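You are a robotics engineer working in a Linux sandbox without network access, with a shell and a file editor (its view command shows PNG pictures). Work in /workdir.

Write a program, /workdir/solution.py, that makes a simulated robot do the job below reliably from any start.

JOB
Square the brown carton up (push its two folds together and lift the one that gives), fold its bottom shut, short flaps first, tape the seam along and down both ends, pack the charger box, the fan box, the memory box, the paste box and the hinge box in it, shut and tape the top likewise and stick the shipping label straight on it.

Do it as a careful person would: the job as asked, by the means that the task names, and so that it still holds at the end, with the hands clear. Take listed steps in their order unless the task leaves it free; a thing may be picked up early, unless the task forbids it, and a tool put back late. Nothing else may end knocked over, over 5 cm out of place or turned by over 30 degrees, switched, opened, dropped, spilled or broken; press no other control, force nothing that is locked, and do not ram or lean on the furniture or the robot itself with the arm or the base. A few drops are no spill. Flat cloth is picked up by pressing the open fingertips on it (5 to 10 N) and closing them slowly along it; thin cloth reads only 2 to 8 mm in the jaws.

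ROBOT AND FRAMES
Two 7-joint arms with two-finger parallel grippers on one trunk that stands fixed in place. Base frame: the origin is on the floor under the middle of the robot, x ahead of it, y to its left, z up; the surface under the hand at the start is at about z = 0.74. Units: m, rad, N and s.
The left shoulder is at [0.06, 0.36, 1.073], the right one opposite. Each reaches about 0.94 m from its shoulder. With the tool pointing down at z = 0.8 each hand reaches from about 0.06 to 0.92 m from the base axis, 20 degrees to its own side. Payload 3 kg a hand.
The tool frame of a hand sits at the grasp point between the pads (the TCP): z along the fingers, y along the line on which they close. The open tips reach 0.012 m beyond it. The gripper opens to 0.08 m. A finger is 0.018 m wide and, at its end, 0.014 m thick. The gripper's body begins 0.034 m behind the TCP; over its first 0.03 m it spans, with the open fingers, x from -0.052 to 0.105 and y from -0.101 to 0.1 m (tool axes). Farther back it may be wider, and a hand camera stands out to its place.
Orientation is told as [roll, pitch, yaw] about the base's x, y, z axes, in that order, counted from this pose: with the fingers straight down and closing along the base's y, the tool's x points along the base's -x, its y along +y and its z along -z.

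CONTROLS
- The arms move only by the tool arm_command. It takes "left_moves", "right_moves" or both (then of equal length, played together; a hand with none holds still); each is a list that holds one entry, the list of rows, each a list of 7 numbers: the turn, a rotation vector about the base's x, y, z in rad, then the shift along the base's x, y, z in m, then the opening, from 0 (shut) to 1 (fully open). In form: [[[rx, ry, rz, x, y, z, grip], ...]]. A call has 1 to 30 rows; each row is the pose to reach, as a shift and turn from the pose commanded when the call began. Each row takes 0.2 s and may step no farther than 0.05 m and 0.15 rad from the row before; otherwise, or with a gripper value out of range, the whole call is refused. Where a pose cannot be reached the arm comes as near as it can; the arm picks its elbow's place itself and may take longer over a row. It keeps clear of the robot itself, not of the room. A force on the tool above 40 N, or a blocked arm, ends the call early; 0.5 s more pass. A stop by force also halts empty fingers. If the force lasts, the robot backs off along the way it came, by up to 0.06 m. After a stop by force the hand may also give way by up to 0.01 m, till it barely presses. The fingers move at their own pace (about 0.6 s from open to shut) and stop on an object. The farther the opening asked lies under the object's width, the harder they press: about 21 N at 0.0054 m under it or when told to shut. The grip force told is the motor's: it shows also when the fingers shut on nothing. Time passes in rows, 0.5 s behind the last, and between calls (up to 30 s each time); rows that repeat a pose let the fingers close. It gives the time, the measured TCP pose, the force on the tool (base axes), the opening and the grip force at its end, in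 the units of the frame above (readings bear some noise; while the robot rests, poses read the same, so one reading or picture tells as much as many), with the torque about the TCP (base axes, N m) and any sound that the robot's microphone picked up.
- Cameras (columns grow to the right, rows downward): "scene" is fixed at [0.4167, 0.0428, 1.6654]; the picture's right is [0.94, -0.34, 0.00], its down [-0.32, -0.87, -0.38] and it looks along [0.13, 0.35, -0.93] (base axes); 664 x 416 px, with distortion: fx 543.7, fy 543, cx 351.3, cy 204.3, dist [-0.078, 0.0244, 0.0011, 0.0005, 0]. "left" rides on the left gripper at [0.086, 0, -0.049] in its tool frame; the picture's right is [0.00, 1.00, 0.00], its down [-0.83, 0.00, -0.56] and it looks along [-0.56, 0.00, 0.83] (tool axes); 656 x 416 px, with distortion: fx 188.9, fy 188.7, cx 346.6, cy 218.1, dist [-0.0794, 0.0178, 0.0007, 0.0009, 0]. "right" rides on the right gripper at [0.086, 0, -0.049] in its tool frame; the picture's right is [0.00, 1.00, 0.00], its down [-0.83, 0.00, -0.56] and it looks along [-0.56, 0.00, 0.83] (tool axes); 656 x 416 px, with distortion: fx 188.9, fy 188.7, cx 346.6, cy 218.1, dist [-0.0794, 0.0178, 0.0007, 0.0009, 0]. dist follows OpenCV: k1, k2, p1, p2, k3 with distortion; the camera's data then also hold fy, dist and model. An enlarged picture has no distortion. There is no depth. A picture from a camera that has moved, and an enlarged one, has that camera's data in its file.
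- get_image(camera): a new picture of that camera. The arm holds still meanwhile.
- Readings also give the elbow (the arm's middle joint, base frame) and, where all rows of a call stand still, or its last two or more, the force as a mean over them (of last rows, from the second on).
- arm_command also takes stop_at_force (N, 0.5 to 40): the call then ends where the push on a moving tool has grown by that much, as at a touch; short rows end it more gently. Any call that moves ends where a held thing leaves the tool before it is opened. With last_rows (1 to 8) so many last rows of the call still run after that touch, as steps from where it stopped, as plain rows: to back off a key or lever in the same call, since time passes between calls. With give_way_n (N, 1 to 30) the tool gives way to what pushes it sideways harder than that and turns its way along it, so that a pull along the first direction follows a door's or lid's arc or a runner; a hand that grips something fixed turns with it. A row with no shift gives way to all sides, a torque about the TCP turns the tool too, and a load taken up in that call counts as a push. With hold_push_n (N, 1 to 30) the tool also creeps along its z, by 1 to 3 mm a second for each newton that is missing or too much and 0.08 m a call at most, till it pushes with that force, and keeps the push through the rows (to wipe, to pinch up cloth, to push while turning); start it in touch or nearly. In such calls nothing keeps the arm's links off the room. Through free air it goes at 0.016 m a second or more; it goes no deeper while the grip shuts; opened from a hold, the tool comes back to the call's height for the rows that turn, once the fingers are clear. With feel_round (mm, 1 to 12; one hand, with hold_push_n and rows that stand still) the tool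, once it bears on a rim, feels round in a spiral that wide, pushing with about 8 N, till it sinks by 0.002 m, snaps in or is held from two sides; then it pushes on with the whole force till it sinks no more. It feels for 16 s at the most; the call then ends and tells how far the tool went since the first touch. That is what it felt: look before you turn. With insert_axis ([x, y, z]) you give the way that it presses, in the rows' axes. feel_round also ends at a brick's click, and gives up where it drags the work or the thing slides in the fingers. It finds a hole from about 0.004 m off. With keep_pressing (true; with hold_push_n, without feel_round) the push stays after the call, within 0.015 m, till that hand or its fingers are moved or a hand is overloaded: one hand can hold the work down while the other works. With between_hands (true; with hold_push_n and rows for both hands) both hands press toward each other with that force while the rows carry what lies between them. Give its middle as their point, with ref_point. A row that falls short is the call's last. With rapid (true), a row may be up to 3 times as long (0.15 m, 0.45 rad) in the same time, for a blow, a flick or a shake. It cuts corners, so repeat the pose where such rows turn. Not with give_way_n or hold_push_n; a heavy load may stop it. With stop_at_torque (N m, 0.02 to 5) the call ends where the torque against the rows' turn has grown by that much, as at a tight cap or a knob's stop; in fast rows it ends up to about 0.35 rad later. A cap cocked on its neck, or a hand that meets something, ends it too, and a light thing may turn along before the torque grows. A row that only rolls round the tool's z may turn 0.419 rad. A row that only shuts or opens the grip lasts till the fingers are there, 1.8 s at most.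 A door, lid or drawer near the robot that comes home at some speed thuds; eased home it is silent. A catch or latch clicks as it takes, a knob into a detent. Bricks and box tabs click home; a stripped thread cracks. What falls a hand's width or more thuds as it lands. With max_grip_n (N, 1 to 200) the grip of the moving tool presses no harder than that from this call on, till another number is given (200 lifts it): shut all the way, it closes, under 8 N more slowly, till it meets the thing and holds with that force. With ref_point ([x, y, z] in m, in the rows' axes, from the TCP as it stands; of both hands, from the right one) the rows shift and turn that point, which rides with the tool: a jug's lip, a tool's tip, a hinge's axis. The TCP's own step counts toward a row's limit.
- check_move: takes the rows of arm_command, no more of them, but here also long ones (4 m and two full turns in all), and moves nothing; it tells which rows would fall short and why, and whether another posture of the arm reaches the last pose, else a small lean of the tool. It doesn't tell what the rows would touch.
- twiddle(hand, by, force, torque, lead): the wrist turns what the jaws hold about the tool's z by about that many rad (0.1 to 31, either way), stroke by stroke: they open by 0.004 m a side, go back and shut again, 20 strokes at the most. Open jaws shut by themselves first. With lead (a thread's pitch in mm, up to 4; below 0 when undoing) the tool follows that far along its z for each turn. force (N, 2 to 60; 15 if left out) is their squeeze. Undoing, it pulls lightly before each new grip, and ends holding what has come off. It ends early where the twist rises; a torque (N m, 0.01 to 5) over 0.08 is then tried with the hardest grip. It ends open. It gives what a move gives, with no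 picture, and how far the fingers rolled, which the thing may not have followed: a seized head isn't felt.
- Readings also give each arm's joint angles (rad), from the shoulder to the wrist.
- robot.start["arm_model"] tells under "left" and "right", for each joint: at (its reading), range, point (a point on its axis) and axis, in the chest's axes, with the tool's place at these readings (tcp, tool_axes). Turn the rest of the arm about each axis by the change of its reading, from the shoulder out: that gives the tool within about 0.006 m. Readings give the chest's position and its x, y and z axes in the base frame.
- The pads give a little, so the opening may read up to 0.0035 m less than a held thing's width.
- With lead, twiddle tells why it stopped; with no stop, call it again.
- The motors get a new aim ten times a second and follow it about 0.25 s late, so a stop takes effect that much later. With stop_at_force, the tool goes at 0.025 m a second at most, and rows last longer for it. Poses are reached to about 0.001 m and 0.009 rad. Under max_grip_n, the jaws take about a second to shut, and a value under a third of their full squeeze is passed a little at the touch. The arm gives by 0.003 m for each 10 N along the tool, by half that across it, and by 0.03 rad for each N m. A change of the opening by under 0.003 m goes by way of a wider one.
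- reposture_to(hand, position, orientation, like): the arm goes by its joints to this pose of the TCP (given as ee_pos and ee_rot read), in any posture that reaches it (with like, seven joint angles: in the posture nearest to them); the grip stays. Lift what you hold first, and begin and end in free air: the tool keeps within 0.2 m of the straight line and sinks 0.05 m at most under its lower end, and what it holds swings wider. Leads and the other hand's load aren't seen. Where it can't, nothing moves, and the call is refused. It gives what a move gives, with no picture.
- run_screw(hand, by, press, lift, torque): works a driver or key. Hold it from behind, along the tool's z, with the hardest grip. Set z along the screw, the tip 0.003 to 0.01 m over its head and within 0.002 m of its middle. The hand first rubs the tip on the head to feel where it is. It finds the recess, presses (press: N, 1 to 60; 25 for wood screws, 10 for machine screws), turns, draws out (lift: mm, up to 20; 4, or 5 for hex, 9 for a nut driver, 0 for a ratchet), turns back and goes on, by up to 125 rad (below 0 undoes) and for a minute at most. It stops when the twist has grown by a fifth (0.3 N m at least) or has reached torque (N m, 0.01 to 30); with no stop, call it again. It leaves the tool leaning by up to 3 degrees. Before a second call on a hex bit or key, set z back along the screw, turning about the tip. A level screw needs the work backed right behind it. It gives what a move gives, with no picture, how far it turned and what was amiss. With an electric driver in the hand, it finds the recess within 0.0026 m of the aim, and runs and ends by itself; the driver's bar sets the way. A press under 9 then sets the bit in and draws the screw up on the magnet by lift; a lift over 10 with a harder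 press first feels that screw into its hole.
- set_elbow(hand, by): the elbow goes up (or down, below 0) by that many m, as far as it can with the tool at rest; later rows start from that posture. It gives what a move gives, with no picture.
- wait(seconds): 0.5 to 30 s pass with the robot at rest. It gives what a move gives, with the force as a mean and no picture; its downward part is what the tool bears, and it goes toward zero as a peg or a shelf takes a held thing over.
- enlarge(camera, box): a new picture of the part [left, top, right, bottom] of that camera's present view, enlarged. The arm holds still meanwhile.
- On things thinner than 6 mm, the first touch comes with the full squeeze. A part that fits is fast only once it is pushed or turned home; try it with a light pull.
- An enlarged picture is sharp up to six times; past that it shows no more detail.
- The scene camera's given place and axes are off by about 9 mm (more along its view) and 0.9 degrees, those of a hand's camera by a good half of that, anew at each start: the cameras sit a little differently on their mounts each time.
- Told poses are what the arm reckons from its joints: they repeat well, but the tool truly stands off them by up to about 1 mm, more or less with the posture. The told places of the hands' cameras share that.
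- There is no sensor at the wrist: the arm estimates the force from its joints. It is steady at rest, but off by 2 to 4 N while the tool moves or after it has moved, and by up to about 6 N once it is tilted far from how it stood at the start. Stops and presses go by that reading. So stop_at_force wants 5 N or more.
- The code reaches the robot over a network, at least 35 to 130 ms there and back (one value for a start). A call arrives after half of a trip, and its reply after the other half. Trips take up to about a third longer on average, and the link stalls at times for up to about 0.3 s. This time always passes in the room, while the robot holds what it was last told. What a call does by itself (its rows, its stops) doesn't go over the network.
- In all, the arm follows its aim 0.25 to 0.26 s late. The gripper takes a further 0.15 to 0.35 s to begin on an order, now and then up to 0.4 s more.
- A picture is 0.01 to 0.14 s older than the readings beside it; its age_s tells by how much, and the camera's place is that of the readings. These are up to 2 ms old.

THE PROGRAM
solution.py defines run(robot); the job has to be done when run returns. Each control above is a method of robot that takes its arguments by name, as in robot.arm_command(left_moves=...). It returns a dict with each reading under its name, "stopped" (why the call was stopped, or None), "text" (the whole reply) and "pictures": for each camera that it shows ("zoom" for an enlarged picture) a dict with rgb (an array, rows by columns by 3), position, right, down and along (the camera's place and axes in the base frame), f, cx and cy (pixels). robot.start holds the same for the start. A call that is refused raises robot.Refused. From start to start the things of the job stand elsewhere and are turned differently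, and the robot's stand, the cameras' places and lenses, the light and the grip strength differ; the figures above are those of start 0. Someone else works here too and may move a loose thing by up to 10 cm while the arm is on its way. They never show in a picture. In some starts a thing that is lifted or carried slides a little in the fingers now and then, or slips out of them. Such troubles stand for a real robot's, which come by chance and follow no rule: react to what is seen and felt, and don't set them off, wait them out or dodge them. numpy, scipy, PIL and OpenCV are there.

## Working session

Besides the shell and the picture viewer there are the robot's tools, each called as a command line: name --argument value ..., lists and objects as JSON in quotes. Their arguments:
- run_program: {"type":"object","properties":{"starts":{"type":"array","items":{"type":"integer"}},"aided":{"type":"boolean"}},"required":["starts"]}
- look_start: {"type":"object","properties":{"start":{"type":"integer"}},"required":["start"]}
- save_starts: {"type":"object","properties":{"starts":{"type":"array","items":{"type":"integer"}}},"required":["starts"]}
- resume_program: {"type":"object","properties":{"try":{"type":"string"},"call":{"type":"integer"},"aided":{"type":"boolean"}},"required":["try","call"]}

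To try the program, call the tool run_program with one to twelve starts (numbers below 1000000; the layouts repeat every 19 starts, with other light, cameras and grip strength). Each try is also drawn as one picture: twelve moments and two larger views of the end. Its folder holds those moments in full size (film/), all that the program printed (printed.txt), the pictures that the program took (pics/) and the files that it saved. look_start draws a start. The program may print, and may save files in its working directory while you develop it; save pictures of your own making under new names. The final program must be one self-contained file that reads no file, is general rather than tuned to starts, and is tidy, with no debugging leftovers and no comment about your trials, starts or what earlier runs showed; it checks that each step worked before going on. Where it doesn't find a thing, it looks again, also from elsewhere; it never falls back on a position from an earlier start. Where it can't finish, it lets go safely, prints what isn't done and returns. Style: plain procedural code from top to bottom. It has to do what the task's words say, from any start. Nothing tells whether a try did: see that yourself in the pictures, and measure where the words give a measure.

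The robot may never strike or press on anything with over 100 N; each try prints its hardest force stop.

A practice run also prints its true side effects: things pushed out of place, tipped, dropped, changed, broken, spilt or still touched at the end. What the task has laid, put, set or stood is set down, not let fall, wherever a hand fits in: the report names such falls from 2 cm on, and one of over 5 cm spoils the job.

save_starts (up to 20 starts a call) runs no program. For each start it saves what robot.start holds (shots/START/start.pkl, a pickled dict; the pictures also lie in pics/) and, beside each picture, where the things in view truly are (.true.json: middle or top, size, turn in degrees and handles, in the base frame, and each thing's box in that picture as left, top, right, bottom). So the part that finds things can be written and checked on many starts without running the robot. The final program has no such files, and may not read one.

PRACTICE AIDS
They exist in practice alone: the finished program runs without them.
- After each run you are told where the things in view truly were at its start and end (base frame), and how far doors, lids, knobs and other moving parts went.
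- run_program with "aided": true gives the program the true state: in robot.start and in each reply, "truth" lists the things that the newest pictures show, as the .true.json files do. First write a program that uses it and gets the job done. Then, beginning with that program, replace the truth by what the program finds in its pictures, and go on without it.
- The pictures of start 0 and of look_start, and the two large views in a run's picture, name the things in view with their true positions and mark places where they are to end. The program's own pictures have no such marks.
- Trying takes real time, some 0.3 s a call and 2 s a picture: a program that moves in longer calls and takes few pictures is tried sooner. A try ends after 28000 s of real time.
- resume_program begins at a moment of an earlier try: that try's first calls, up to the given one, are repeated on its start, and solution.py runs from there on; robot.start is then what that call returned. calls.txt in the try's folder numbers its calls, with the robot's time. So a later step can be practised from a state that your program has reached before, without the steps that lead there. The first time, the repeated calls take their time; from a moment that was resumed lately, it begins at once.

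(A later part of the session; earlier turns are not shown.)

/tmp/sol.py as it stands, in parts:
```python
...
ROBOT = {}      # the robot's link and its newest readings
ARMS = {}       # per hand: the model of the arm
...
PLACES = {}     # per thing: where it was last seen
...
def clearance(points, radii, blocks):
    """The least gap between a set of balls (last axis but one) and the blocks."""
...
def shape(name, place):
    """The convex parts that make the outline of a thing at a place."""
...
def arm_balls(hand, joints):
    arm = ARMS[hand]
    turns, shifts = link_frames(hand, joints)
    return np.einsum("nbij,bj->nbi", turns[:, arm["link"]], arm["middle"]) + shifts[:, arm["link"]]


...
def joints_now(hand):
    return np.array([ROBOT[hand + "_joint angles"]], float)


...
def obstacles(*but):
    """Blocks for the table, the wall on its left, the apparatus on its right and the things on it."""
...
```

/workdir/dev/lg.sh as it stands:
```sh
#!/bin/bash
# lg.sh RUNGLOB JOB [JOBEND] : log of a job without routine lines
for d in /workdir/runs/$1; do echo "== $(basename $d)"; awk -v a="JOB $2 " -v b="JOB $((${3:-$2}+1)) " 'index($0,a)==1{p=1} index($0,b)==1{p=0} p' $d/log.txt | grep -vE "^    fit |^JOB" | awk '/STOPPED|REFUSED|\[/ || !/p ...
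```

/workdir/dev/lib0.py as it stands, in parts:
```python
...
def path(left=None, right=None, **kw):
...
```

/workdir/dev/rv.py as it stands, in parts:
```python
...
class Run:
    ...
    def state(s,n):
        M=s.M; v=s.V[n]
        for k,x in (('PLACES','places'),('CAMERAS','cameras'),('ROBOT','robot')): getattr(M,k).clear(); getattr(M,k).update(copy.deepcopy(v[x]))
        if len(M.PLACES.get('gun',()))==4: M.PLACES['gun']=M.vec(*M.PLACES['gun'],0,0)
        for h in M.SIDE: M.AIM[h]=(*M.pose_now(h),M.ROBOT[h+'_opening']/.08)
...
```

```bash
cd /workdir; sed -n 1,215p dev/sol/50_carton.py
```

```text
# ---------------------------------------------------------------- setting the carton up

def fold_pose(side, camera, point, lean, rise=0, dip=0):
    """A hand whose fingertips' edge pushes on a fold at a point, its camera outward (1) or inward (-1).

    Rise turns the hand from upright to level, and dip lifts its wrist from there.
    """
    tool = turn(Y, rise) @ turn(X, -side * lean) @ axes(-Z, camera * side * Y)
    tool = turn(np.cross(Z, tool[:, 2]), dip) @ tool
    return point - tool @ (-0.009 * camera, 0, TIP), tool, 0.05


def squaring_steps(place, cameras, fine=True):
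    """The steps that push the folds together, lift one, open the carton, stand it up and leave it."""
    def lying(gap, height, opened=2, speed=0.2):
        left = vec(FOLD_GRIP, sum(INNER) / 2 + gap, CARD + height)
        right = left + vec(0, -INNER[0] - INNER[1] * cos(opened) - 2 * gap, INNER[1] * sin(opened))
        lean = 8 if gap < 0 else 2
        return placed(place, {"left": fold_pose(1, cameras[1], left, lean),
                              "right": fold_pose(-1, cameras[-1], right, lean + 2), "speed": speed})[0]

    def held(x, y, yaw, height, opened, tilt, lean, rise, dip):
        span = np.hypot(INNER[0] + INNER[1] * cos(opened), INNER[1] * sin(opened))
        half = span / 2 - np.interp(opened, (24, 90, 130), (0.004, 0.002, 0))
        frame = turn(Y, rise) @ turn(X, -tilt)
        return placed((x, y, yaw), both(lambda side: fold_pose(
            side, cameras[side], height * Z + frame @ (FOLD_GRIP, side * half, 0), lean, rise, dip)))[0]

    x, y, _ = standing_spot(place)
    keys = np.array([(*moved(place, 0.0065 * Y), 0.034, 24, 9.7, 9, 0, 0), (place[0], y - 0.02, 0, 0.14, 30, 9, 18, 0, 0),
                     (x, y - 0.03, 0, 0.21, 75, -5, 62, 0, 0), (x, y - 0.02, 0, 0.2, 80, -5, 64, 90, 0),
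                     (x, y, 0, 0.126, 138, -12, 66, 90, 15), (x, y, 0, 0.123, 120, -12, 66, 90, 15),
                     (x, y, 0, 0.123, 68, -12, 66, 90, 20), (x, y, 0, 0.2, 55, -12, 66, 85, 20),
                     (x, y, 0, 0.36, 55, -12, 40, 30, 0)])
    sweeps = [[held(*key) for key in np.linspace(first, last, count if fine else 4)[1:]]
              for first, last, count in zip(keys, keys[1:], (13, 21, 26, 21, 11, 21, 3, 5))]
    squeeze = [lying(0.008, 0.17), lying(0.008, 0.08), lying(0.008, 0.005, speed=0.1), lying(0.008, 0, speed=0.004),
               lying(-0.004, 0, speed=0.015), *[lying(-0.004, 0, opened) for opened in (3, 4, 5, 6, 8, 10, 12, 15, 18, 21, 24)]]
    return squeeze, sum(sweeps[:4], []), sum(sweeps[4:], [])


def standing_spot(flat):
    return spot(np.clip(flat[0] - spot(0.01, 0)[0], 0.07, 0.11), -0.06)


def plan_squaring():
    """Where the flat carton and the hands have most room, and which way each hand's camera is to face."""
    places = [spot(*place) for place in itertools.product((0.05, 0.08, 0.11), np.arange(-0.1, 0.03, 0.02), (0, -12))]
    costs = np.array([8 * lack(room_around(place, FLAT), 0.02) + 10 * distance(place, spot(0.08, -0.04))
                      + 0.04 * abs(place[2]) for place in places])
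    blocks, strain = obstacles("flat"), {}
    for camera in (1, -1):
        trials = [squaring_steps(place, {1: camera, -1: camera}, fine=False) for place in places]
        for hand, side in SIDE.items():
            paths = [[step[hand] for step in squeeze[:3] + swing + leave] for squeeze, swing, leave in trials]
            strain[side, camera] = postures(hand, paths, blocks)[0].min(1) + [
                8 * lack(hand_room(path, blocks)[0].min(), 0.018) for path in paths]
    best = np.argmin(costs + sum(np.minimum(strain[side, 1], strain[side, -1]) for side in (1, -1)))
    return places[best], {side: min((1, -1), key=lambda camera: strain[side, camera][best]) for side in (1, -1)}


def draw_flat(goal):
    """Draws the flat carton over the table with two fingertips; tells whether it came to the goal."""
    def pressing(place, height, speed):
        step = {"left": fingertip(vec(0.04, 0.085, height), Z, turn(X, -15) @ turn(Y, 15) @ DOWN, 0),
                "right": fingertip(vec(-0.03, -0.09, height + 0.002), Z, turn(X, 3) @ turn(Z, 35) @ DOWN, 0)}
        return placed(place, dict(step, speed=speed))[0]

    for _ in range(TRIES):
        place = PLACES["flat"]
        prepare(pressing(place, 0.16, 0.2), pressing(place, 0.01, 0.2), pressing(goal, 0.01, 0.2), pressing(goal, 0.15, 0.2))
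        if not locate("flat", [take_view(hand) for hand in SIDE]):
            find("flat")
        if distance(place, PLACES["flat"]) < 0.015:
            break
    place = PLACES["flat"]
    between = place + (goal - place) * (0.8, 0.5, 0.4)
    follow(pressing(place, 0.02, 0.12), pressing(place, 0.0055, 0.015), pressing(between, 0.0055, 0.06),
           pressing(goal, 0.0055, 0.06), pressing(goal, 0.15, 0.2))
    PLACES["flat"] = goal
    find("flat")
    return distance(goal, PLACES["flat"]) < 0.015 and abs(PLACES["flat"][2] - goal[2]) < 5


def stand_up(cameras):
    """Pushes the folds together, lifts the one that gives, and stands the opened carton bottom up."""
    squeeze, swing, leave = squaring_steps(PLACES["flat"], cameras)
    prepare(*squeeze, *swing, *leave, but=["flat"])
    follow(*squeeze)
    if not 3 < push("right", Y) < 25:
        follow(*squeeze[::-1])
        return False
    follow(*swing)
    call("wait", seconds=10)
    follow(*leave)
    PLACES["bottom"] = vec(*standing_spot(PLACES.pop("flat"))[:2], 40, 0, 0, 0, 0, 0)
    return True


def square_up():
    goal, cameras = plan_squaring()
    for _ in range(TRIES + 1):
        if draw_flat(goal) and stand_up(cameras):
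            return
    raise Trouble("the carton does not open")


# ---------------------------------------------------------------- moving the standing carton

def best_place(places, stages):
    """The place where the carton has room and the arms can best do its stages of steps; the first is preferred."""
    costs = np.array([20 * lack(room_around(place, INNER), 0.03) + 15 * distance(place, places[0])
                      + 0.03 * abs(place[2] - places[0][2]) for place in places])
    for trials in zip(*map(stages, places)):
        costs += effort(trials, *HINGE) / 2
    return places[costs.argmin()]


def work_spot(end):
    """Where to fold and tape an end of the carton."""
    def stages(place):
        taping = placed(place, *tape)
        return [placed(place, *short[:2], *short[5::3]), placed(place, *long[1::8]), placed(place, *carry),
                [{**taping[0], **gun_lift("right", WORK_HOLD, PLACES["gun"], 0)[-1]}, *taping]]

    short, long = (steps(end, 38 * (end == "top"))[0] for steps in (short_flap_steps, long_flap_steps))
    tape, carry = sum(tape_steps(end), []), pinch_steps(end, -30) if end == "top" else clasp_approach()
    places = itertools.product((0.14, 0.115, 0.16, 0.18, 0.2), (-0.06, -0.1, -0.025), (0, 12, 18, 24))
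    return best_place([spot(*place) for place in places], stages)


def pinch_steps(end, angle):
    """Steps that take two flaps between the fingers: the bottom's long ones, or the top's short ones at that angle."""
    def long(side, lift):
        return vec(side * 0.07, side * HALF["long"], HINGE[end]["long"] + 0.058 + lift), turn(Y, side * 12) @ DOWN, 0.5

    def short(side, angle, opening, lift=0):
        point = vec(side * (HALF["short"] - 0.062 * sin(angle)), 0, HINGE[end]["short"] + 0.062 * cos(angle) + lift)
        return point, axes(-vec(side * sin(22), 0, cos(22)), side * Y), opening

    if end == "bottom":
        return [both(long, 0.09), both(long, 0)]
    return [both(short, min(angle, -12), 0.7, 0.11), both(short, min(angle, -12), 0.7), both(short, -22, 0.3)]


def move_carton(end, goal):
    """Carries the carton by two flaps to the goal, unless it stands there; gives the last views of it."""
    def gripping(place, lift, opening):
        return placed(place, {hand: shifted(steps[-1][hand], lift * Z, opening) for hand in SIDE})[0]

    for _ in range(TRIES + 1):
        views = find(end)
        place = PLACES[end]
        if distance(place, goal) < 0.016 and abs(place[2] - goal[2]) < 6:
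            return views
        steps = pinch_steps(end, place[4:6].mean())
        shares = (1 - cos(np.linspace(0, 180, 10 + int(abs(goal[2] - place[2]) / 5)))) / 2
        take = placed(place, *steps) + [gripping(place, 0, 0)] * 3
        carry = [gripping(place[:3] + share * (goal - place[:3]), 0.005, 0) for share in shares] + [gripping(goal, 0, 0)] * 2
        leave = [gripping(goal, 0, 0.5)] * 3 + placed(goal, *pinch_steps(end, (place[4:6].mean() - 22) / 2)[-2::-1])
        prepare(*take, *carry, *leave, but=[end])
        follow(*take)
        if all(0.001 < ROBOT[hand + "_opening"] < 0.008 for hand in SIDE):
            follow(*carry, *leave)
            PLACES[end] = vec(*goal, *place[3:])
        else:
            follow(*take[::-1])
    raise Trouble("the carton does not come to its place")


def clasp_step(height, angle, lean, gap, speed=0.2):
    """Both hands with their open fingertips that far from the long walls of the carton, which is turned by angle."""
    return both(lambda side: fingertip(vec(0, side * (HALF["long"] + CARD / 2 + gap), height), side * Y,
                                       turn(Y, angle) @ axes(-vec(0, side * cos(lean), sin(lean)), -Z), 1), speed=speed)


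def clasp_approach(lean=20):
    return [clasp_step(CLASP_HEIGHT + lift, 0, slope, gap)
            for lift, slope, gap in ((0.14, 55, 0.04), (0.08, 28 + lean / 2, 0.03), (0.02, lean, 0.02), (0, lean, 0.01))]


def turn_over(goal):
    """Takes the carton between both hands by its long walls and sets it down on its bottom."""
    def clasping(place, *arguments):
        return placed(place, clasp_step(*arguments))[0]

    place, squeeze = PLACES["bottom"][:3], -0.004
    middle = vec(place[0], spot(0, -0.115)[1], 0)
    quarters, leans = (0.25, 0.5, 0.75, 1), vec(20, 30, 40)
    lean = leans[np.argmin(effort([placed(place, *clasp_approach(lean)) for lean in leans], "bottom") + leans / 15)]
    take = placed(place, *clasp_approach(lean)) + [clasping(place, CLASP_HEIGHT, 0, lean, squeeze, 0.015)]
    swing = [clasping(place, CLASP_HEIGHT + 0.05, 0, 16, squeeze),
             *[clasping(place + k * (middle - place), 0.15 + 0.05 * k, 0, 16 - 16 * k * k, squeeze) for k in quarters],
             *[clasping(middle, 0.2, 180 * k, 0, squeeze) for k in quarters],
             *[clasping(middle + k * (goal - middle), 0.2 - 0.13 * k, 180, -28 * k, squeeze) for k in quarters],
             clasping(goal, 0.06, 180, -28, squeeze, 0.015), clasping(goal, 0.06, 180, -28, 0.008, 0.02),
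             clasping(goal, 0.1, 180, -34, 0.025), clasping(goal, 0.26, 180, -60, 0.05)]
    prepare(*take, *swing, but=["bottom"])
    follow(*take)
    if push("left", -Y) + push("right", Y) < 6:
        follow(*take[::-1])
    else:
        follow(*swing)
        PLACES["top"] = vec(*goal, -PLACES.pop("bottom")[3], 0, 0, 0, 0)


# ---------------------------------------------------------------- flaps

def flap_pose(side, end, kind, angle, face, radius, lean, opening, lift=0, out=0):
    """A hand whose fingertip lies on a flap's outer face (1) or inner face (-1), at a radius from its hinge."""
    outward = side * (X if kind == "short" else Y)
    tool = axes(-sin(lean) * outward - cos(lean) * Z, side * Y)
    normal = face * (cos(angle) * outward + sin(angle) * Z)
```

View /workdir/runs/059_start62/film.png

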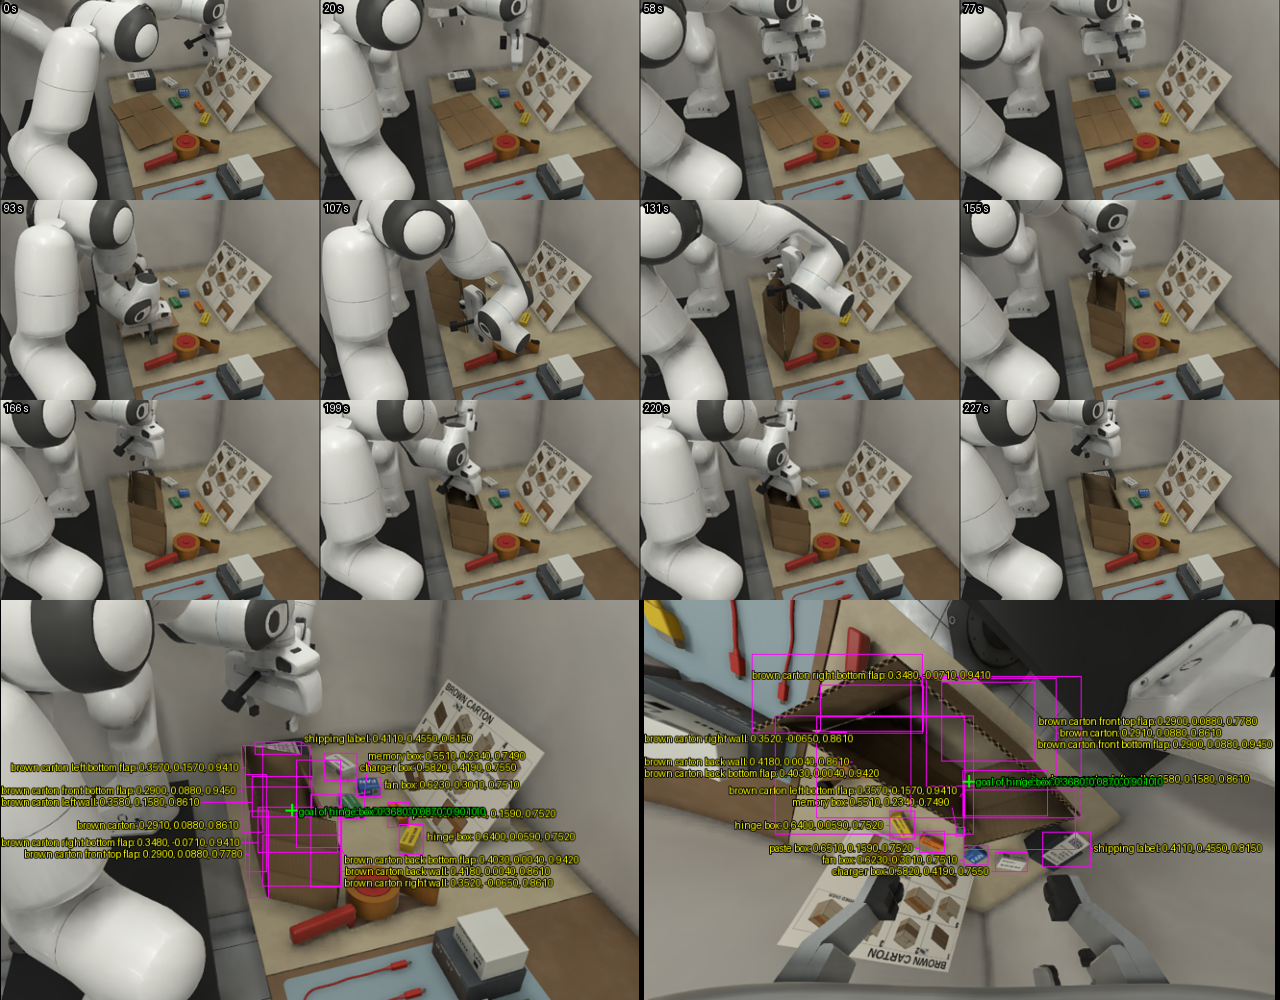

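```bash
cd /workdir; cat dev/rv.py; cat dev/sol/20_arm.py; cat dev/dry3.py; cat dev/dry2.py
```

```text
"""offline replay of a run's views"""
import os; os.environ['OMP_NUM_THREADS']='1'; os.environ['OPENBLAS_NUM_THREADS']='1'
import sys,glob,pickle,copy,types,numpy as np,cv2
np.set_printoptions(precision=3,suppress=True,linewidth=220)
def load():
    src=''.join(open(f).read() for f in sorted(glob.glob('/workdir/dev/sol/*.py'))); M=types.ModuleType('sol'); open('/tmp/sol.py','w').write(src); exec(compile(src,'/tmp/sol.py','exec'),M.__dict__); cv2.setNumThreads(1); return M
class Run:
    def __init__(s,pat,M=None):
        s.d=glob.glob('/workdir/runs/'+pat)[0]; s.D=pickle.load(open(s.d+'/dev.pkl','rb')); s.M=M or load(); s.V={v['n']:v for v in s.D['views']}
        files=sorted(f for f in glob.glob(s.d+'/pics/*.png') if not os.path.basename(f).startswith('000'))[-len(s.V):]
        for v,f in zip(s.D['views'],files): v['file']=f; assert v['camera'] in f or 'zoom' in f,(f,v['camera'])
        for h in s.M.SIDE: s.M.model_arm(h,s.D['start'])
    def state(s,n):
        M=s.M; v=s.V[n]
        for k,x in (('PLACES','places'),('CAMERAS','cameras'),('ROBOT','robot')): getattr(M,k).clear(); getattr(M,k).update(copy.deepcopy(v[x]))
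        if len(M.PLACES.get('gun',()))==4: M.PLACES['gun']=M.vec(*M.PLACES['gun'],0,0)
        for h in M.SIDE: M.AIM[h]=(*M.pose_now(h),M.ROBOT[h+'_opening']/.08)
    def view(s,n):
        M=s.M; v=s.V[n]; s.state(n); p=dict(v['pic'],rgb=cv2.imread(v['file'])[:,:,::-1],n=n)
        M.ROBOT['link']=types.SimpleNamespace(get_image=lambda camera:{'pictures':{camera:p}}); return M.take_view(v['camera'])
    def truth(s,*ns):
        return {t['name']:t for n in ns for t in (s.V[n]['truth'] or [])}
    def carton(s,ns,near):
        """true place of the standing carton (x,y,yaw,skew) from wall centres/inside"""
        T=s.truth(*ns); M=s.M; t=T.get('brown carton inside'); w=[T[k] for k in T if k.endswith(' wall') and 'carton' in k]
        if not t or not w: return None
        lw=w[0]['now'] if 'back' not in w[0]['name'] else 180-w[0]['now']; yaw=near+M.wrap(t['yaw']-near,180); up=t['top'][2]>.87
        skew=(90-lw)*(1 if up else -1); front=M.turn(M.Z,t['yaw'])@M.vec(0,-1,0); sgn=np.sign(front@M.turn(M.Z,yaw)[:,1])
        return M.vec(*M.moved(M.vec(*t['top'][:2],yaw),(-sgn*.075*M.sin(skew),sgn*.075*(1-M.cos(skew)),0)),skew)
def draw(M,v,things,k=2,like=None,crop=None):
    im=np.clip(v['rgb'],0,255).astype(np.uint8)[:,:,::-1]
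    if like: im=np.dstack([(127+120*M.likeness(v,like)).astype(np.uint8)]*3)
    im=cv2.resize(im,None,fx=k,fy=k,interpolation=cv2.INTER_CUBIC); im[cv2.resize(v['free'],None,fx=k,fy=k)<.5,1]//=2; pts=[]
    for i,(n,p) in enumerate(things):
        for part in (M.shape(n,p) if isinstance(n,str) else p):
            h=cv2.convexHull(M.project(v,part).astype(np.float32),returnPoints=False)[:,0]; P=np.vstack([np.linspace(part[a],part[b],6) for a,b in zip(h,np.roll(h,-1))]); q=(M.project(v,P)+.5)*k-.5; pts.append(q)
            cv2.polylines(im,[np.round(q*16).astype(np.int32)],True,((255,255,0),(0,0,255),(0,255,0))[i%3],1,cv2.LINE_AA,4)
    if crop:
        c=(np.vstack(pts).min(0)+np.vstack(pts).max(0))/2; im=cv2.getRectSubPix(im,crop,tuple(np.round(c)+.5))
    return im


# ---------------------------------------------------------------- the arms' model

def model_arm(hand, start):
    """Joint axes of an arm, and balls that cover its links: (link, middle, radius)."""
    arm = {key: np.array(value, float) for key, value in start["arm_model"][hand].items()}
    arm["range"][3, 0] = 0.62   # the arm is at full stretch well before the elbow's stop
    point, tcp = arm["point"] + start["chest position"], arm["tcp"] + start["chest position"]
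    axis = arm["axis"] / np.linalg.norm(arm["axis"], axis=1, keepdims=True)
    nearest = []
    for i in range(6):
        along = np.linalg.lstsq(np.c_[axis[i], -axis[i + 1]], point[i + 1] - point[i], rcond=None)[0]
        nearest.append((point[i] + along[0] * axis[i], point[i + 1] + along[1] * axis[i + 1]))
    shoulder, (elbow, forearm), wrist, flange = nearest[0][0], nearest[3], nearest[4][0], nearest[5][1]
    neck = wrist + 0.52 * (forearm - wrist)
    inward = -SIDE[hand] * axis[5]
    x, y, z = arm["tool_axes"]
    rods = [(0, shoulder - 0.3 * Z, shoulder, 0.08, 4), (3, shoulder, elbow, 0.06, 4),
            (3, elbow - 0.055 * axis[3], elbow + 0.055 * axis[3], 0.058, 3), (4, forearm, neck, 0.056, 4),
            (5, neck + 0.06 * inward, wrist + 0.09 * inward, 0.033, 5), (5, wrist, wrist + 0.08 * inward, 0.055, 3),
            (6, wrist, flange, 0.046, 3), (6, flange - 0.04 * z, flange + 0.075 * z, 0.045, 4),
            (7, tcp - 0.06 * z - 0.078 * y, tcp - 0.06 * z + 0.078 * y, 0.026, 9),
            (7, tcp - 0.085 * z - 0.075 * y, tcp - 0.085 * z + 0.075 * y, 0.028, 7),
            (7, tcp - 0.058 * z + 0.09 * x - 0.009 * y, tcp - 0.058 * z + 0.09 * x + 0.009 * y, 0.021, 2),
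            (7, tcp - 0.079 * z + 0.065 * x, tcp - 0.1 * z + 0.04 * x, 0.021, 2),
            (7, tcp - 0.046 * z - 0.04 * x, tcp - 0.066 * z - 0.04 * x, 0.016, 2)]
    balls = [(link, a + k * (b - a), radius) for link, a, b, radius, n in rods for k in np.linspace(0, 1, n)]
    arm["link"], arm["middle"], arm["radius"] = (np.array(column) for column in zip(*balls))
    ARMS[hand] = dict(arm, point=point, axis=axis, tcp=tcp, shoulder=shoulder)


def link_frames(hand, joints):
    """Turn and shift of each link, for many sets of joint angles at once."""
    arm = ARMS[hand]
    turns, shifts = [np.tile(np.eye(3), (len(joints), 1, 1))], [np.zeros((len(joints), 3))]
    for axis, point, angle in zip(arm["axis"], arm["point"], (joints - arm["at"]).T[:, :, None, None]):
        cross = np.cross(np.eye(3), axis)
        turns.append(turns[-1] @ (np.eye(3) + np.sin(angle) * cross + (1 - np.cos(angle)) * (cross @ cross)))
        shifts.append(shifts[-1] + (turns[-2] - turns[-1]) @ point)
    return np.stack(turns, 1), np.stack(shifts, 1)


def arm_balls(hand, joints):
    arm = ARMS[hand]
    turns, shifts = link_frames(hand, joints)
    return np.einsum("nbij,bj->nbi", turns[:, arm["link"]], arm["middle"]) + shifts[:, arm["link"]]


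def tool_poses(hand, joints):
    turns, shifts = link_frames(hand, joints)
    return turns[:, 7] @ ARMS[hand]["tcp"] + shifts[:, 7], turns[:, 7] @ ARMS[hand]["tool_axes"].T


def finger_balls(openings):
    """For each opening, balls that cover the fingers, in the tool's frame; and their radii."""
    balls = np.array([(x, side * out, z, radius) for side in (1, -1) for x in (-0.003, 0.003)
                      for out, z, radius in ((0.007, 0.005, 0.008), (0.009, -0.008, 0.01), (0.015, -0.025, 0.012))])
    return balls[:, :3] + np.multiply.outer(openings, 0.04 * Y * np.sign(balls[:, :3])), balls[:, 3]


def solve_joints(hand, joints, position, tool, rounds):
    """Moves each set of joint angles toward its pose by the least change; also tells how far off it ends."""
    arm = ARMS[hand]
    for done in range(rounds + 1):
        turns, shifts = link_frames(hand, joints)
        tcp = turns[:, 7] @ arm["tcp"] + shifts[:, 7]
        twist = Rotation.from_matrix(tool @ arm["tool_axes"] @ turns[:, 7].transpose(0, 2, 1)).as_rotvec()
        error = np.hstack([position - tcp, 0.3 * twist])
        if done == rounds:
            return joints, np.linalg.norm(error, axis=1)
        axis = np.einsum("nkij,kj->nki", turns[:, :7], arm["axis"])
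        point = np.einsum("nkij,kj->nki", turns[:, :7], arm["point"]) + shifts[:, :7]
        effect = np.concatenate([np.cross(axis, tcp[:, None] - point), 0.3 * axis], axis=2)
        step = (effect @ np.linalg.solve(effect.transpose(0, 2, 1) @ effect + 1e-4 * np.eye(6), error[..., None]))[..., 0]
        step /= np.maximum(1, np.abs(step).max(1, keepdims=True) / 0.3)
        joints = np.clip(joints + step, *arm["range"].T)


def joints_now(hand):
    return np.array([ROBOT[hand + "_joint angles"]], float)


def pose_now(hand):
    return vec(*ROBOT[hand + "_ee_pos"]), Rotation.from_euler("xyz", ROBOT[hand + "_ee_rot"]).as_matrix() @ DOWN
"""dry run of one job from a recorded state: dry3.py RUNGLOB JOB [v]"""
import sys; sys.path.insert(0,'/workdir/dev')
from dry2 import *
import copy
def job(d):
    j=int(sys.argv[2]); D=pickle.load(open(d+'/dev.pkl','rb'))
    if j not in D['states']: return ''
    s=D['states'][j]; M=load(); R=Fake(M,int(d.split('start')[-1])%19,'v' in sys.argv[3:])
    for h in M.SIDE: M.model_arm(h,D['start'])
    for k in ('PLACES','CAMERAS','AIM','ROBOT','LIFTED','TAPED'): getattr(M,k).update(s.get(k,{}))
    M.ROBOT['link']=R; R.q={h:M.joints_now(h) for h in M.SIDE}; R.cmd={h:M.AIM[h][:2] for h in M.SIDE}; R.g={h:M.AIM[h][2] for h in M.SIDE}
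    M.take_view=lambda *a,**k:None; M.locate=lambda *a,**k:True; M.shows=lambda *a,**k:0; M.print=lambda *a:R.out.append(str(a[0])[:150])
    exec(open('/workdir/dev/dry_stubs.py').read(),M.__dict__)
    jobs=[(M.survey,),(M.square_up,),(M.fold_shut,'bottom'),(M.tape_shut,'bottom'),(M.open_for_packing,),*[(M.pack,n) for n in M.PACKING],(M.fold_shut,'top'),(M.tape_shut,'top'),(M.stick_label,)]
    try: jobs[j][0](*jobs[j][1:])
    except SystemError: pass
    except Exception: R.out.append(traceback.format_exc()[-900:])
    o=['  %s: %s'%(k,' '.join('%s %.0f'%(n,v*1000) for n,v in W.items())) for k,W in R.W.items() if W and not any(x in k for x in os.environ.get('HIDE','@').split(','))]
    return '\n'.join(['== %s: %d calls'%(os.path.basename(d),R.n)]+o+[x for x in R.out if x.strip()])
if __name__=='__main__':
    with Pool(2) as P: print('\n'.join(x for x in P.map(job,sorted(glob.glob('/workdir/runs/'+sys.argv[1])),1) if x))
"""dry run of dev/sol on layouts with stubbed perception: dry2.py 0,1,2 [v] [jobs substring]"""
import os; os.environ['OMP_NUM_THREADS']='1'; os.environ['OPENBLAS_NUM_THREADS']='1'
import sys,glob,pickle,time,inspect,traceback; sys.path.insert(0,'/workdir/dev')
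import numpy as np, warnings; warnings.simplefilter('ignore')
from truth import TRUTH
from multiprocessing import Pool
np.set_printoptions(precision=2,suppress=True,linewidth=220)
SRC=''.join(open(f).read() for f in sorted(glob.glob('/workdir/dev/sol/*.py'))); STUBS=open('/workdir/dev/dry_stubs.py').read()
def source(): return SRC
def load():
    import types; M=types.ModuleType('sol'); open('/tmp/sol.py','w').write(source()); exec(compile(source(),'/tmp/sol.py','exec'),M.__dict__); M.cv2.setNumThreads(1); return M
LOW=('call','follow','prepare','travel','set_grip','<listcomp>','<lambda>','run')
class Fake:
    class Refused(Exception): pass
    def __init__(s,M,layout,verbose):
        s.M=M; s.start=pickle.load(open('/workdir/shots/%d/start.pkl'%(layout%19),'rb')); s.verbose=verbose; s.t=0; s.n=0; s.W={}; s.out=[]
        s.q={h:np.array([s.start[h+'_joint angles']],float) for h in M.SIDE}; s.cmd={h:(np.array(s.start[h+'_ee_pos']),M.DOWN) for h in M.SIDE}; s.g={h:1. for h in M.SIDE}
    def where(s):
        f=sys._getframe(); st=[]
        while f:
            if f.f_code.co_filename=='/tmp/sol.py' and f.f_code.co_name not in LOW: st.append((f.f_code.co_name,f.f_locals,f.f_lineno))
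            f=f.f_back
        return st
    def reply(s):
        M=s.M; r={'stopped':None,'time_s':s.t,'heard':'rip, snap' if not s.verbose else 'rip'}; st=s.where(); fn=st[0][0] if st else ''
        for h in s.q:
            p,R=s.cmd[h]; o=s.g[h]*.08
            if o==0: o={'move_carton':.003,**{k:.022 for k in ('take_gun','run_tape','stick_on_wall','lay_gun','tape_shut','pass_gun')}}.get(fn,M.PLACES[st[0][1]['name']][4] if fn in('pick','put_in') and st[0][1]['name'] in M.PLACES else 0)
            r.update({h+'_ee_pos':list(p),h+'_ee_rot':list(M.Rotation.from_matrix(R@M.DOWN).as_euler('xyz')),h+'_joint angles':list(s.q[h][0]),h+'_force':[0,8*M.SIDE[h],0],h+'_opening':o})
        return r
    def check(s,tag=''):
        M=s.M; st=s.where(); key=(st[0][0]+':'+str(st[0][1].get('end',st[0][1].get('name',st[0][1].get('kind',''))))[:3]) if st else '-'
        if s.verbose: key+=':%d'%st[0][2]
        W=s.W.setdefault(key+tag,{})
        def put(k,v,lim):
            if v<lim and v<W.get(k,9): W[k]=v
        B={h:M.arm_balls(h,s.q[h])[0] for h in s.q}
        for h in B:
            a=M.ARMS[h]; m=np.minimum(s.q[h][0]-a['range'][:,0],a['range'][:,1]-s.q[h][0]); put(h[0]+'.q%d'%(m.argmin()+1),m.min(),.08)
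            if 'table' not in M.PLACES: continue
            fixed=M.obstacles(*[n for n in M.PLACES if n!='table']); obs={'table':fixed[:1],'wall':fixed[1:2],'equip':fixed[2:]}
            for n in M.PLACES:
                if n not in('table','label','packing') and not (n=='gun' and (s.g['right']==0 or key.startswith(('take_gun','lay_gun'))) and h=='right' and any(x[0]=='tape_shut' for x in st)) and not(st and n==st[0][1].get('name')): obs[n]=M.obstacles(*[k for k in M.PLACES if k!=n])
            for n,b in obs.items():
                for part,sel in (('arm',(a['link']>0)&(a['link']<7)),('hand',a['link']==7)):
                    if part=='hand' and n in M.HINGE and not key.startswith(('pick','put_in','take_gun','look','park','lay_gun','take_label')) and not tag: continue
                    if n in('flat',*M.HINGE) and key.startswith(('stand_up','turn_over','move_c','draw_flat','push_f')) and not tag: continue
                    put('%s.%s/%s'%(h[0],part,n),float(M.clearance(B[h][sel],a['radius'][sel],b)),.012 if part=='arm' else .006)
            far,near=a['link']>=5,a['link']==0; put(h[0]+'.self',M.ball_gap(B[h][far],a['radius'][far],B[h][near],a['radius'][near]),.03)
        put('arms',M.ball_gap(B['left'],M.ARMS['left']['radius'],B['right'],M.ARMS['right']['radius']),.03)
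    def arm_command(s,left_moves=None,right_moves=None,**kw):
        M=s.M; Rot=M.Rotation; s.n+=1; mv={h:np.array(m[0]) for h,m in (('left',left_moves),('right',right_moves)) if m}; base=dict(s.cmd)
        for h,m in mv.items():
            d=np.diff(np.vstack([np.zeros(6),m[:,:6]]),axis=0); Rs=Rot.from_rotvec(np.vstack([np.zeros(3),m[:,:3]]))
            assert not(len(m)>30 or np.linalg.norm(d[:,3:],axis=1).max()>.05 or (Rs[1:]*Rs[:-1].inv()).magnitude().max()>.15 or m[:,6].min()<0 or m[:,6].max()>1),'rows'
        N=len(next(iter(mv.values())))
        for i in range(N):
            for h,m in mv.items():
                p=base[h][0]+m[i,3:6]; R=Rot.from_rotvec(m[i,:3]).as_matrix()@base[h][1]; s.g[h]=m[i,6]
                s.q[h],e=M.solve_joints(h,s.q[h],p,R,4); s.cmd[h]=(p,R)
                if e[0]>0.003: W=s.W.setdefault('<'.join(x[0] for x in s.where()[:2])+str(s.where()[0][1].get('end',''))+' SHORT',{}); W[h]=max(W.get(h,0),e[0])
            if (N-1-i)%3==0: s.check()
            s.t+=.2
        s.t+=.7; return s.reply()
    def reposture_to(s,hand,position,orientation,like):
        M=s.M; s.n+=1; R=M.Rotation.from_euler('xyz',orientation).as_matrix()@M.DOWN; p=np.array(position); q0=s.q[hand]
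        q,e=M.solve_joints(hand,np.array([like]),p,R,20)
        for k in np.linspace(0,1,8)[1:]: s.q[hand]=q0+(q-q0)*k; s.check('~')
        if s.verbose: s.out.append('   %s %s q %s'%(s.where()[0][0],hand,q[0]))
        s.cmd[hand]=(p,R); s.t+=1+abs(q-q0).max(); return s.reply()
    def wait(s,seconds): s.n+=1; s.t+=seconds; return s.reply()
def mixed(M,layout):
    rng=np.random.default_rng(layout); table=truth_places(M,layout%19)['table']; table[1]=rng.choice([.14,.14,.19,.19,.24]); g=np.linspace(-.5,.5,13)
    def rel(n): P=truth_places(M,int(rng.integers(19))); p=P[n].copy(); p[:2]+=table[:2]-P['table'][:2]; return p
    while True:
        M.PLACES.clear(); M.PLACES.update(table=table,leaflet=table+(.105,0,0),gun=rel('gun'))
        for n in ('feeder','flat',*M.BOXES):
            for _ in range(30):
                p=rel(n); p[:3]+=rng.normal(size=3)*(.006,.004,3); c=M.shape(n,p)[0]; e=c[[4,2]]-c[0]; pts=np.array([c.mean(0)+a*e[0]+b*e[1] for a in g for b in g]); pts[:,2]=.746
                if M.clearance(pts,0,M.obstacles('table'))>.012 and pts[:,1].max()<table[1]+.39: M.PLACES[n]=p; break
            else: break
        else: return dict(M.PLACES,label=M.PLACES['feeder'])
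def truth_places(M,layout):
    if layout>18: return mixed(M,layout)
    T=TRUTH[layout]; v=M.vec; P={'table':v(T['gun'][0]+.148,T['gun'][1]+.301,0)}
    P['leaflet']=M.moved(v(*T['leaflet']),(-.0965,0,0)) if 'leaflet' in T else P['table']+(.105,0,0)
    P.update(gun=v(*T['gun'],0,0,0),label=v(*T['label'],.075),feeder=v(*T['label'],.075),flat=v(*T['flat']))
    for n in M.BOXES: P[n]=v(*T[n],*M.BOXES[n])
    return P
def one(layout):
    M=load(); R=Fake(M,layout,'v' in sys.argv[2:]); t=time.time()
    def survey():
        M.PLACES.update(truth_places(M,layout))
        for pose in M.LOOKS[1:]+M.LOOKS[:1]: M.look(*pose)
    M.survey=survey; M.take_view=lambda *a,**k:None; M.locate=lambda *a,**k:True; M.shows=lambda *a,**k:0; M.print=lambda *a:R.out.append(str(a[0])[:150])
    exec(STUBS,M.__dict__)
    try: M.run(R)
    except SystemError: pass
    except Exception: R.out.append(traceback.format_exc()[-900:])
    o=['  %s: %s'%(k,' '.join('%s %.0f'%(n,v*1000) for n,v in W.items())) for k,W in R.W.items() if W and not any(x in k for x in os.environ.get('HIDE','@').split(','))]
    return '\n'.join(['== %d: %d calls, %.0f s sim, cpu %.0f'%(layout,R.n,R.t,time.time()-t)]+o+[x for x in R.out if 'The carton is packed' not in x])
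if __name__=='__main__':
    L=range(19) if sys.argv[1]=='all' else range(*map(int,sys.argv[1].split('-'))) if '-' in sys.argv[1] else [int(x) for x in sys.argv[1].split(',')]
    with Pool(2) as P: print('\n'.join(P.map(one,L,1)))
```

```bash
cd /workdir; cat > /tmp/a.py <<'EOF'
import sys; sys.path.insert(0,'/workdir/dev')
from rv import *
R=Run('059_start62'); M=R.M; print([(n,v['where'],v['camera']) for n,v in R.V.items() if 38<n<50]); R.state(42)
print({k:v for k,v in M.PLACES.items() if k in('table','feeder','flat','leaflet','gun')})
for h in M.SIDE:
    a=M.ARMS[h]; q=M.joints_now(h); print(h,q,M.ROBOT[h+'_ee_pos'],M.ROBOT[h+'_elbow']); B=M.arm_balls(h,q)[0]
    if h=='left':
      print(a['range'].T)
      for i,(b,r,l) in enumerate(zip(B,a['radius'],a['link'])):
        if 0<l<7: print(i,l,b,r,[round(float(M.clearance(b[None],r,[o])),3) for o in M.obstacles()[:2]], round(float(M.clearance(b[None],r,M.shape('feeder',M.PLACES['feeder']))),3))
EOF
python3 /tmp/a.py; ls runs/059_start62/pics | sed -n 30,50p; for r in runs/0[45]*_start{5,24,43}; do echo $r; grep -h "rp stand_up\|plan_squaring" $r/log.txt 2>/dev/null| head -7; done
```

```text
[(42, 'let_go:1', 'scene'), (43, 'let_go:1', 'left'), (44, 'let_go:1', 'right')]
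{'table': array([0.6  , 0.192, 0.   ]), 'leaflet': array([0.715, 0.158, 0.269]), 'gun': array([ 0.453, -0.111, 10.2  ,  0.   ,  0.   ,  0.   ]), 'flat': array([0.361, 0.155, 2.566]), 'feeder': array([ 0.412,  0.454, -1.94 ,  0.075])}
left [[ 1.913 -0.302 -2.206  2.541  0.768  1.67   1.976]] [0.3589, 0.269, 0.9674] [0.1699, 0.47, 1.3599]
[[-2.862 -1.728 -2.862  0.62  -2.862 -0.576 -3.648]
 [ 2.862  1.728  2.862  3.037  2.862  3.124  2.077]]
4 3 [0.06  0.36  1.073] 0.06 [0.323, 0.167] 0.358
5 3 [0.097 0.397 1.169] 0.06 [0.395, 0.13] 0.397
6 3 [0.133 0.434 1.264] 0.06 [0.477, 0.093] 0.456
7 3 [0.17 0.47 1.36] 0.06 [0.565, 0.057] 0.528
8 3 [0.186 0.42  1.373] 0.058 [0.578, 0.109] 0.535
9 3 [0.17 0.47 1.36] 0.058 [0.567, 0.059] 0.53
10 3 [0.153 0.521 1.347] 0.058 [0.557, 0.008] 0.525
11 4 [0.239 0.501 1.393] 0.056 [0.597, 0.03] 0.541
12 4 [0.267 0.496 1.338] 0.056 [0.542, 0.035] 0.481
13 4 [0.295 0.491 1.284] 0.056 [0.488, 0.04] 0.422
14 4 [0.323 0.486 1.229] 0.056 [0.433, 0.045] 0.363
15 5 [0.371 0.462 1.256] 0.033 [0.483, 0.092] 0.408
16 5 [0.399 0.455 1.215] 0.033 [0.442, 0.099] 0.367
17 5 [0.428 0.448 1.174] 0.033 [0.401, 0.106] 0.326
18 5 [0.456 0.441 1.133] 0.033 [0.36, 0.113] 0.285
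19 5 [0.485 0.434 1.092] 0.033 [0.319, 0.121] 0.244
20 5 [0.413 0.47  1.052] 0.055 [0.257, 0.062] 0.182
21 5 [0.445 0.454 1.07 ] 0.055 [0.275, 0.078] 0.2
22 5 [0.477 0.438 1.088] 0.055 [0.293, 0.094] 0.218
23 6 [0.413 0.47  1.052] 0.046 [0.266, 0.071] 0.191
24 6 [0.431 0.462 1.012] 0.046 [0.226, 0.079] 0.151
25 6 [0.449 0.455 0.973] 0.046 [0.187, 0.086] 0.112
26 6 [0.467 0.491 0.974] 0.045 [0.189, 0.051] 0.114
27 6 [0.45  0.456 0.973] 0.045 [0.188, 0.086] 0.113
28 6 [0.433 0.422 0.972] 0.045 [0.187, 0.12] 0.112
29 6 [0.417 0.387 0.971] 0.045 [0.186, 0.155] 0.111
right [[ 0.311  0.141  0.028  2.599  1.447  1.583 -1.23 ]] [0.3333, -0.0446, 0.9656] [0.18, -0.319, 1.3741]
037_left.png
038_right.json
038_right.png
053_scene.json
053_scene.png
054_left.json
054_left.png
055_right.json
055_right.png
065_scene.json
065_scene.png
066_left.json
066_left.png
067_right.json
067_right.png
077_scene.json
077_scene.png
078_left.json
078_left.png
079_right.json
079_right.png
runs/047_start5
    plan_squaring ['(0.3750,0.1559,0.0)', {1: -1, -1: 1}] (cpu 8.9)
runs/050_start24
    plan_squaring ['(0.3600,0.1574,0.0)', {1: 1, -1: 1}] (cpu 8.4)
runs/056_start43
    plan_squaring ['(0.3650,0.1597,0.0)', {1: 1, -1: 1}] (cpu 10.4)
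    plan_squaring ['(0.3650,0.1597,0.0)', {1: 1, -1: 1}] (cpu 9.8)
    plan_squaring ['(0.3650,0.1597,0.0)', {1: 1, -1: 1}] (cpu 11.0)
    plan_squaring ['(0.3650,0.1597,0.0)', {1: 1, -1: 1}] (cpu 10.3)
    plan_squaring ['(0.3650,0.1597,0.0)', {1: 1, -1: 1}] (cpu 9.8)
    plan_squaring ['(0.3650,0.1597,0.0)', {1: 1, -1: 1}] (cpu 9.7)
```

```bash
cd /workdir; W=150 N=16 dev/lg.sh '047_start5' 1;  W=150 N=16 dev/lg.sh '050_start24' 1; for r in runs/05[569]_*; do echo $(basename $r) L$(( ${r##*start} % 19 )) $(grep -h -m1 "plan_squaring" $r/log.txt | cut -c18-60) $(sed -n '/^JOB 1 /,/^JOB 2 /p' $r/log.txt | grep " rp " | grep -v "draw_flat\|look" | grep " l q" | awk '{print $6}' | tail -1); done
```

```text
== 047_start5
    plan_squaring ['(0.3750,0.1559,0.0)', {1: -1, -1: 1}] 
#22 t41 rp draw_flat:9<square_up:3 r q(0.7,0.1,0.1,2.5,0.3,0.5,0.4) dq0.11
#23 t44 rp draw_flat:9<square_up:3 l q(0.1,-0.2,0.1,2.7,0.5,0.8,-0.0) dq0.03
    locate True flat (0.3840,0.1562,12.7) ERR(2,-4) -0.3  
#27 t50 mv draw_flat:16 |l e(0,1,0) F(1,1,-1) o0.0 |r F(1,2,-1) o0.0
    locate True flat (0.3741,0.1565,0.9) ERR(0,-3) -0.1  
#33 t62 rp stand_up:3<square_up:3 l q(-0.5,-0.7,0.6,3.0,0.7,0.8,1.0) dq0.03
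#34 t64 rp stand_up:3<square_up:3 r q(0.8,-0.2,0.0,2.7,0.3,0.5,-1.0) dq0.08
#36 t72 mv stand_up:4 |l e(0,4,0) F(0,13,-2) o4.6 |r e(0,-4,0) F(1,-9,1) o4.7
#37 t79 mv stand_up:8 |l e(-1,0,0) F(0,2,-3) o4.6 |r F(0,-3,0) o4.7
#38 t85 mv stand_up:8 |l F(0,1,-4) o4.4 |r F(0,0,0) o4.6
#39 t89 mv stand_up:8 |l e(4,7,0) F(4,17,-3) o3.8 |r e(0,-6,-1) F(-4,-18,3) o4.1
#40 t100 wait stand_up:9 |l e(3,7,0) F(5,17,-4) o3.8 |r e(0,-6,-1) F(-3,-16,1) o4.0
#41 t106 mv stand_up:10 |l F(-1,-1,-3) o4.6 |r e(0,0,1) F(0,2,2) o4.7
#42 t109 mv stand_up:10 |l F(0,1,-2) o4.6 |r e(1,1,0) F(-1,1,0) o4.7
    END 1 bbf=0 btf=0 bw=79 fbf=0 ftf=0 lbf=0 ltf=0 lw=101 rbf=0 rtf=-0 rw=101
== 050_start24
    plan_squaring ['(0.3600,0.1574,0.0)', {1: 1, -1: 1}] 
#22 t40 rp draw_flat:9<square_up:3 r q(0.7,0.1,0.1,2.5,0.3,0.5,0.4) dq0.05
#23 t43 rp draw_flat:9<square_up:3 l q(0.1,-0.2,0.1,2.7,0.5,0.8,-0.0) dq0.02
    locate True flat (0.3838,0.1568,12.6) ERR(2,-3) -0.4  
#27 t49 mv draw_flat:16 |l e(0,0,-1) F(0,-1,0) o0.0 |r e(1,-1,0) F(-2,0,0) o0.0
    locate True flat (0.3618,0.1624,1.4) ERR(2,2) 0.4  
#33 t62 rp stand_up:3<square_up:3 l q(2.2,1.0,-2.1,3.0,1.1,1.2,-2.4) dq0.01
#34 t64 rp stand_up:3<square_up:3 r q(0.8,-0.2,0.0,2.7,0.3,0.5,-1.0) dq0.05
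#36 t72 mv stand_up:4 |l e(-1,4,0) F(0,10,-1) o3.1 |r e(0,-4,0) F(0,-11,3) o3.4
#37 t78 mv stand_up:8 |l e(0,1,1) F(0,-1,-1) o3.1 |r F(-1,-3,-1) o3.4
#38 t85 mv stand_up:8 |l F(3,-2,0) o3.1 |r F(-1,-2,0) o3.4
#39 t89 mv stand_up:8 |l e(3,7,0) F(6,16,1) o2.3 |r e(1,-7,-1) F(-4,-20,0) o2.9
#40 t99 wait stand_up:9 |l e(3,7,0) F(6,15,1) o2.3 |r e(1,-7,-1) F(-4,-20,0) o2.9
#41 t106 mv stand_up:10 |l F(1,-2,1) o3.1 |r F(-2,-1,0) o3.4
#42 t109 mv stand_up:10 |l e(0,-1,0) F(0,-2,-1) o3.1 |r F(0,-1,2) o3.4
    END 1 bbf=0 btf=0 bw=79 fbf=0 ftf=0 lbf=0 ltf=0 lw=101 rbf=-0 rtf=0 rw=101
055_start22 L3 ['(0.4500,0.0977,0.0)', {1: 1, -1: 1}] (cp q(0.1,-0.3,0.0,2.8,0.3,0.6,-1.7)
055_start29 L10 ['(0.4050,0.0541,-12.0)', {1: 1, -1: 1}] ( q(0.1,-0.3,0.1,2.8,0.3,0.6,-1.8)
055_start30 L11 ['(0.4550,0.1801,0.0)', {1: 1, -1: 1}] (cp q(-0.1,-0.3,0.0,2.8,0.2,0.6,-1.9)
055_start32 L13 ['(0.4100,0.0631,-12.0)', {1: 1, -1: 1}] ( q(0.1,-0.3,0.1,2.8,0.3,0.6,-1.8)
055_start33 L14 ['(0.4050,0.1885,0.0)', {1: 1, -1: 1}] (cp q(-0.4,-0.4,0.3,2.9,0.4,0.7,-2.0)
055_start34 L15 ['(0.3950,0.1068,-12.0)', {1: 1, -1: 1}] ( q(-0.0,-0.3,0.1,2.8,0.3,0.7,-1.9)
055_start35 L16 ['(0.3850,0.1728,-12.0)', {1: -1, -1: 1}] q(-0.3,-0.3,0.2,2.8,0.3,0.7,1.0)
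055_start37 L18 ['(0.4050,0.0651,-12.0)', {1: 1, -1: 1}] ( q(0.1,-0.3,0.1,2.8,0.3,0.6,-1.8)
056_start31 L12 ['(0.3800,0.1194,-12.0)', {1: -1, -1: 1}] q(-0.1,-0.4,0.2,2.9,0.3,0.7,1.2)
056_start38 L0 ['(0.4300,0.1903,-12.0)', {1: -1, -1: 1}] q(-0.0,-0.2,-0.1,2.7,0.2,0.7,1.1)
056_start39 L1 ['(0.4050,0.0611,-12.0)', {1: 1, -1: 1}] ( q(0.1,-0.3,0.1,2.8,0.3,0.6,-1.8)
056_start40 L2 ['(0.4000,0.0998,0.0)', {1: 1, -1: 1}] (cp q(-0.0,-0.4,0.2,3.0,0.4,0.6,-1.7)
056_start42 L4 ['(0.4500,0.0976,0.0)', {1: 1, -1: 1}] (cp q(0.1,-0.3,0.0,2.8,0.3,0.6,-1.6)
056_start43 L5 ['(0.3650,0.1597,0.0)', {1: 1, -1: 1}] (cp q(2.2,1.0,-2.1,3.0,1.1,1.2,-2.4)
056_start44 L6 ['(0.4050,0.1215,0.0)', {1: -1, -1: 1}] (c q(-0.1,-0.4,0.2,2.9,0.4,0.6,1.3)
056_start45 L7 ['(0.4000,0.0811,-12.0)', {1: -1, -1: 1}] q(0.2,-0.3,-0.1,2.8,0.2,0.6,1.4)
059_start46 L8 ['(0.4600,0.1379,0.0)', {1: 1, -1: 1}] (cp q(0.2,-0.3,-0.2,2.8,-0.0,0.6,-1.5)
059_start47 L9 ['(0.4300,0.1818,0.0)', {1: 1, -1: 1}] (cp q(0.2,-0.4,-0.4,2.9,-0.2,0.6,-1.5)
059_start48 L10 ['(0.4300,0.0466,-12.0)', {1: 1, -1: 1}] ( q(0.4,-0.2,-0.1,2.7,0.0,0.6,-1.5)
059_start49 L11 ['(0.4500,0.1417,0.0)', {1: 1, -1: 1}] (cp q(0.5,-0.3,-0.5,2.8,-0.2,0.6,-1.4)
059_start50 L12 ['(0.3800,0.1127,-12.0)', {1: -1, -1: 1}] q(0.1,-0.4,0.0,2.9,0.1,0.6,1.4)
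059_start51 L13 ['(0.4050,0.0719,-12.0)', {1: 1, -1: 1}] ( q(0.4,-0.3,-0.2,2.8,-0.0,0.6,-1.5)
059_start57 L0 ['(0.4300,0.1843,-12.0)', {1: -1, -1: 1}] q(0.4,-0.2,-0.5,2.7,-0.2,0.6,1.4)
059_start59 L2 ['(0.3950,0.1138,-12.0)', {1: -1, -1: 1}] q(0.5,-0.3,-0.4,2.8,-0.2,0.6,1.6)
059_start62 L5 ['(0.3600,0.1520,0.0)', {1: -1, -1: 1}] (c q(2.3,1.1,-2.1,3.0,1.1,1.2,0.9)
059_start63 L6 ['(0.3950,0.1059,-12.0)', {1: -1, -1: 1}] q(0.5,-0.3,-0.4,2.8,-0.2,0.6,1.6)
```

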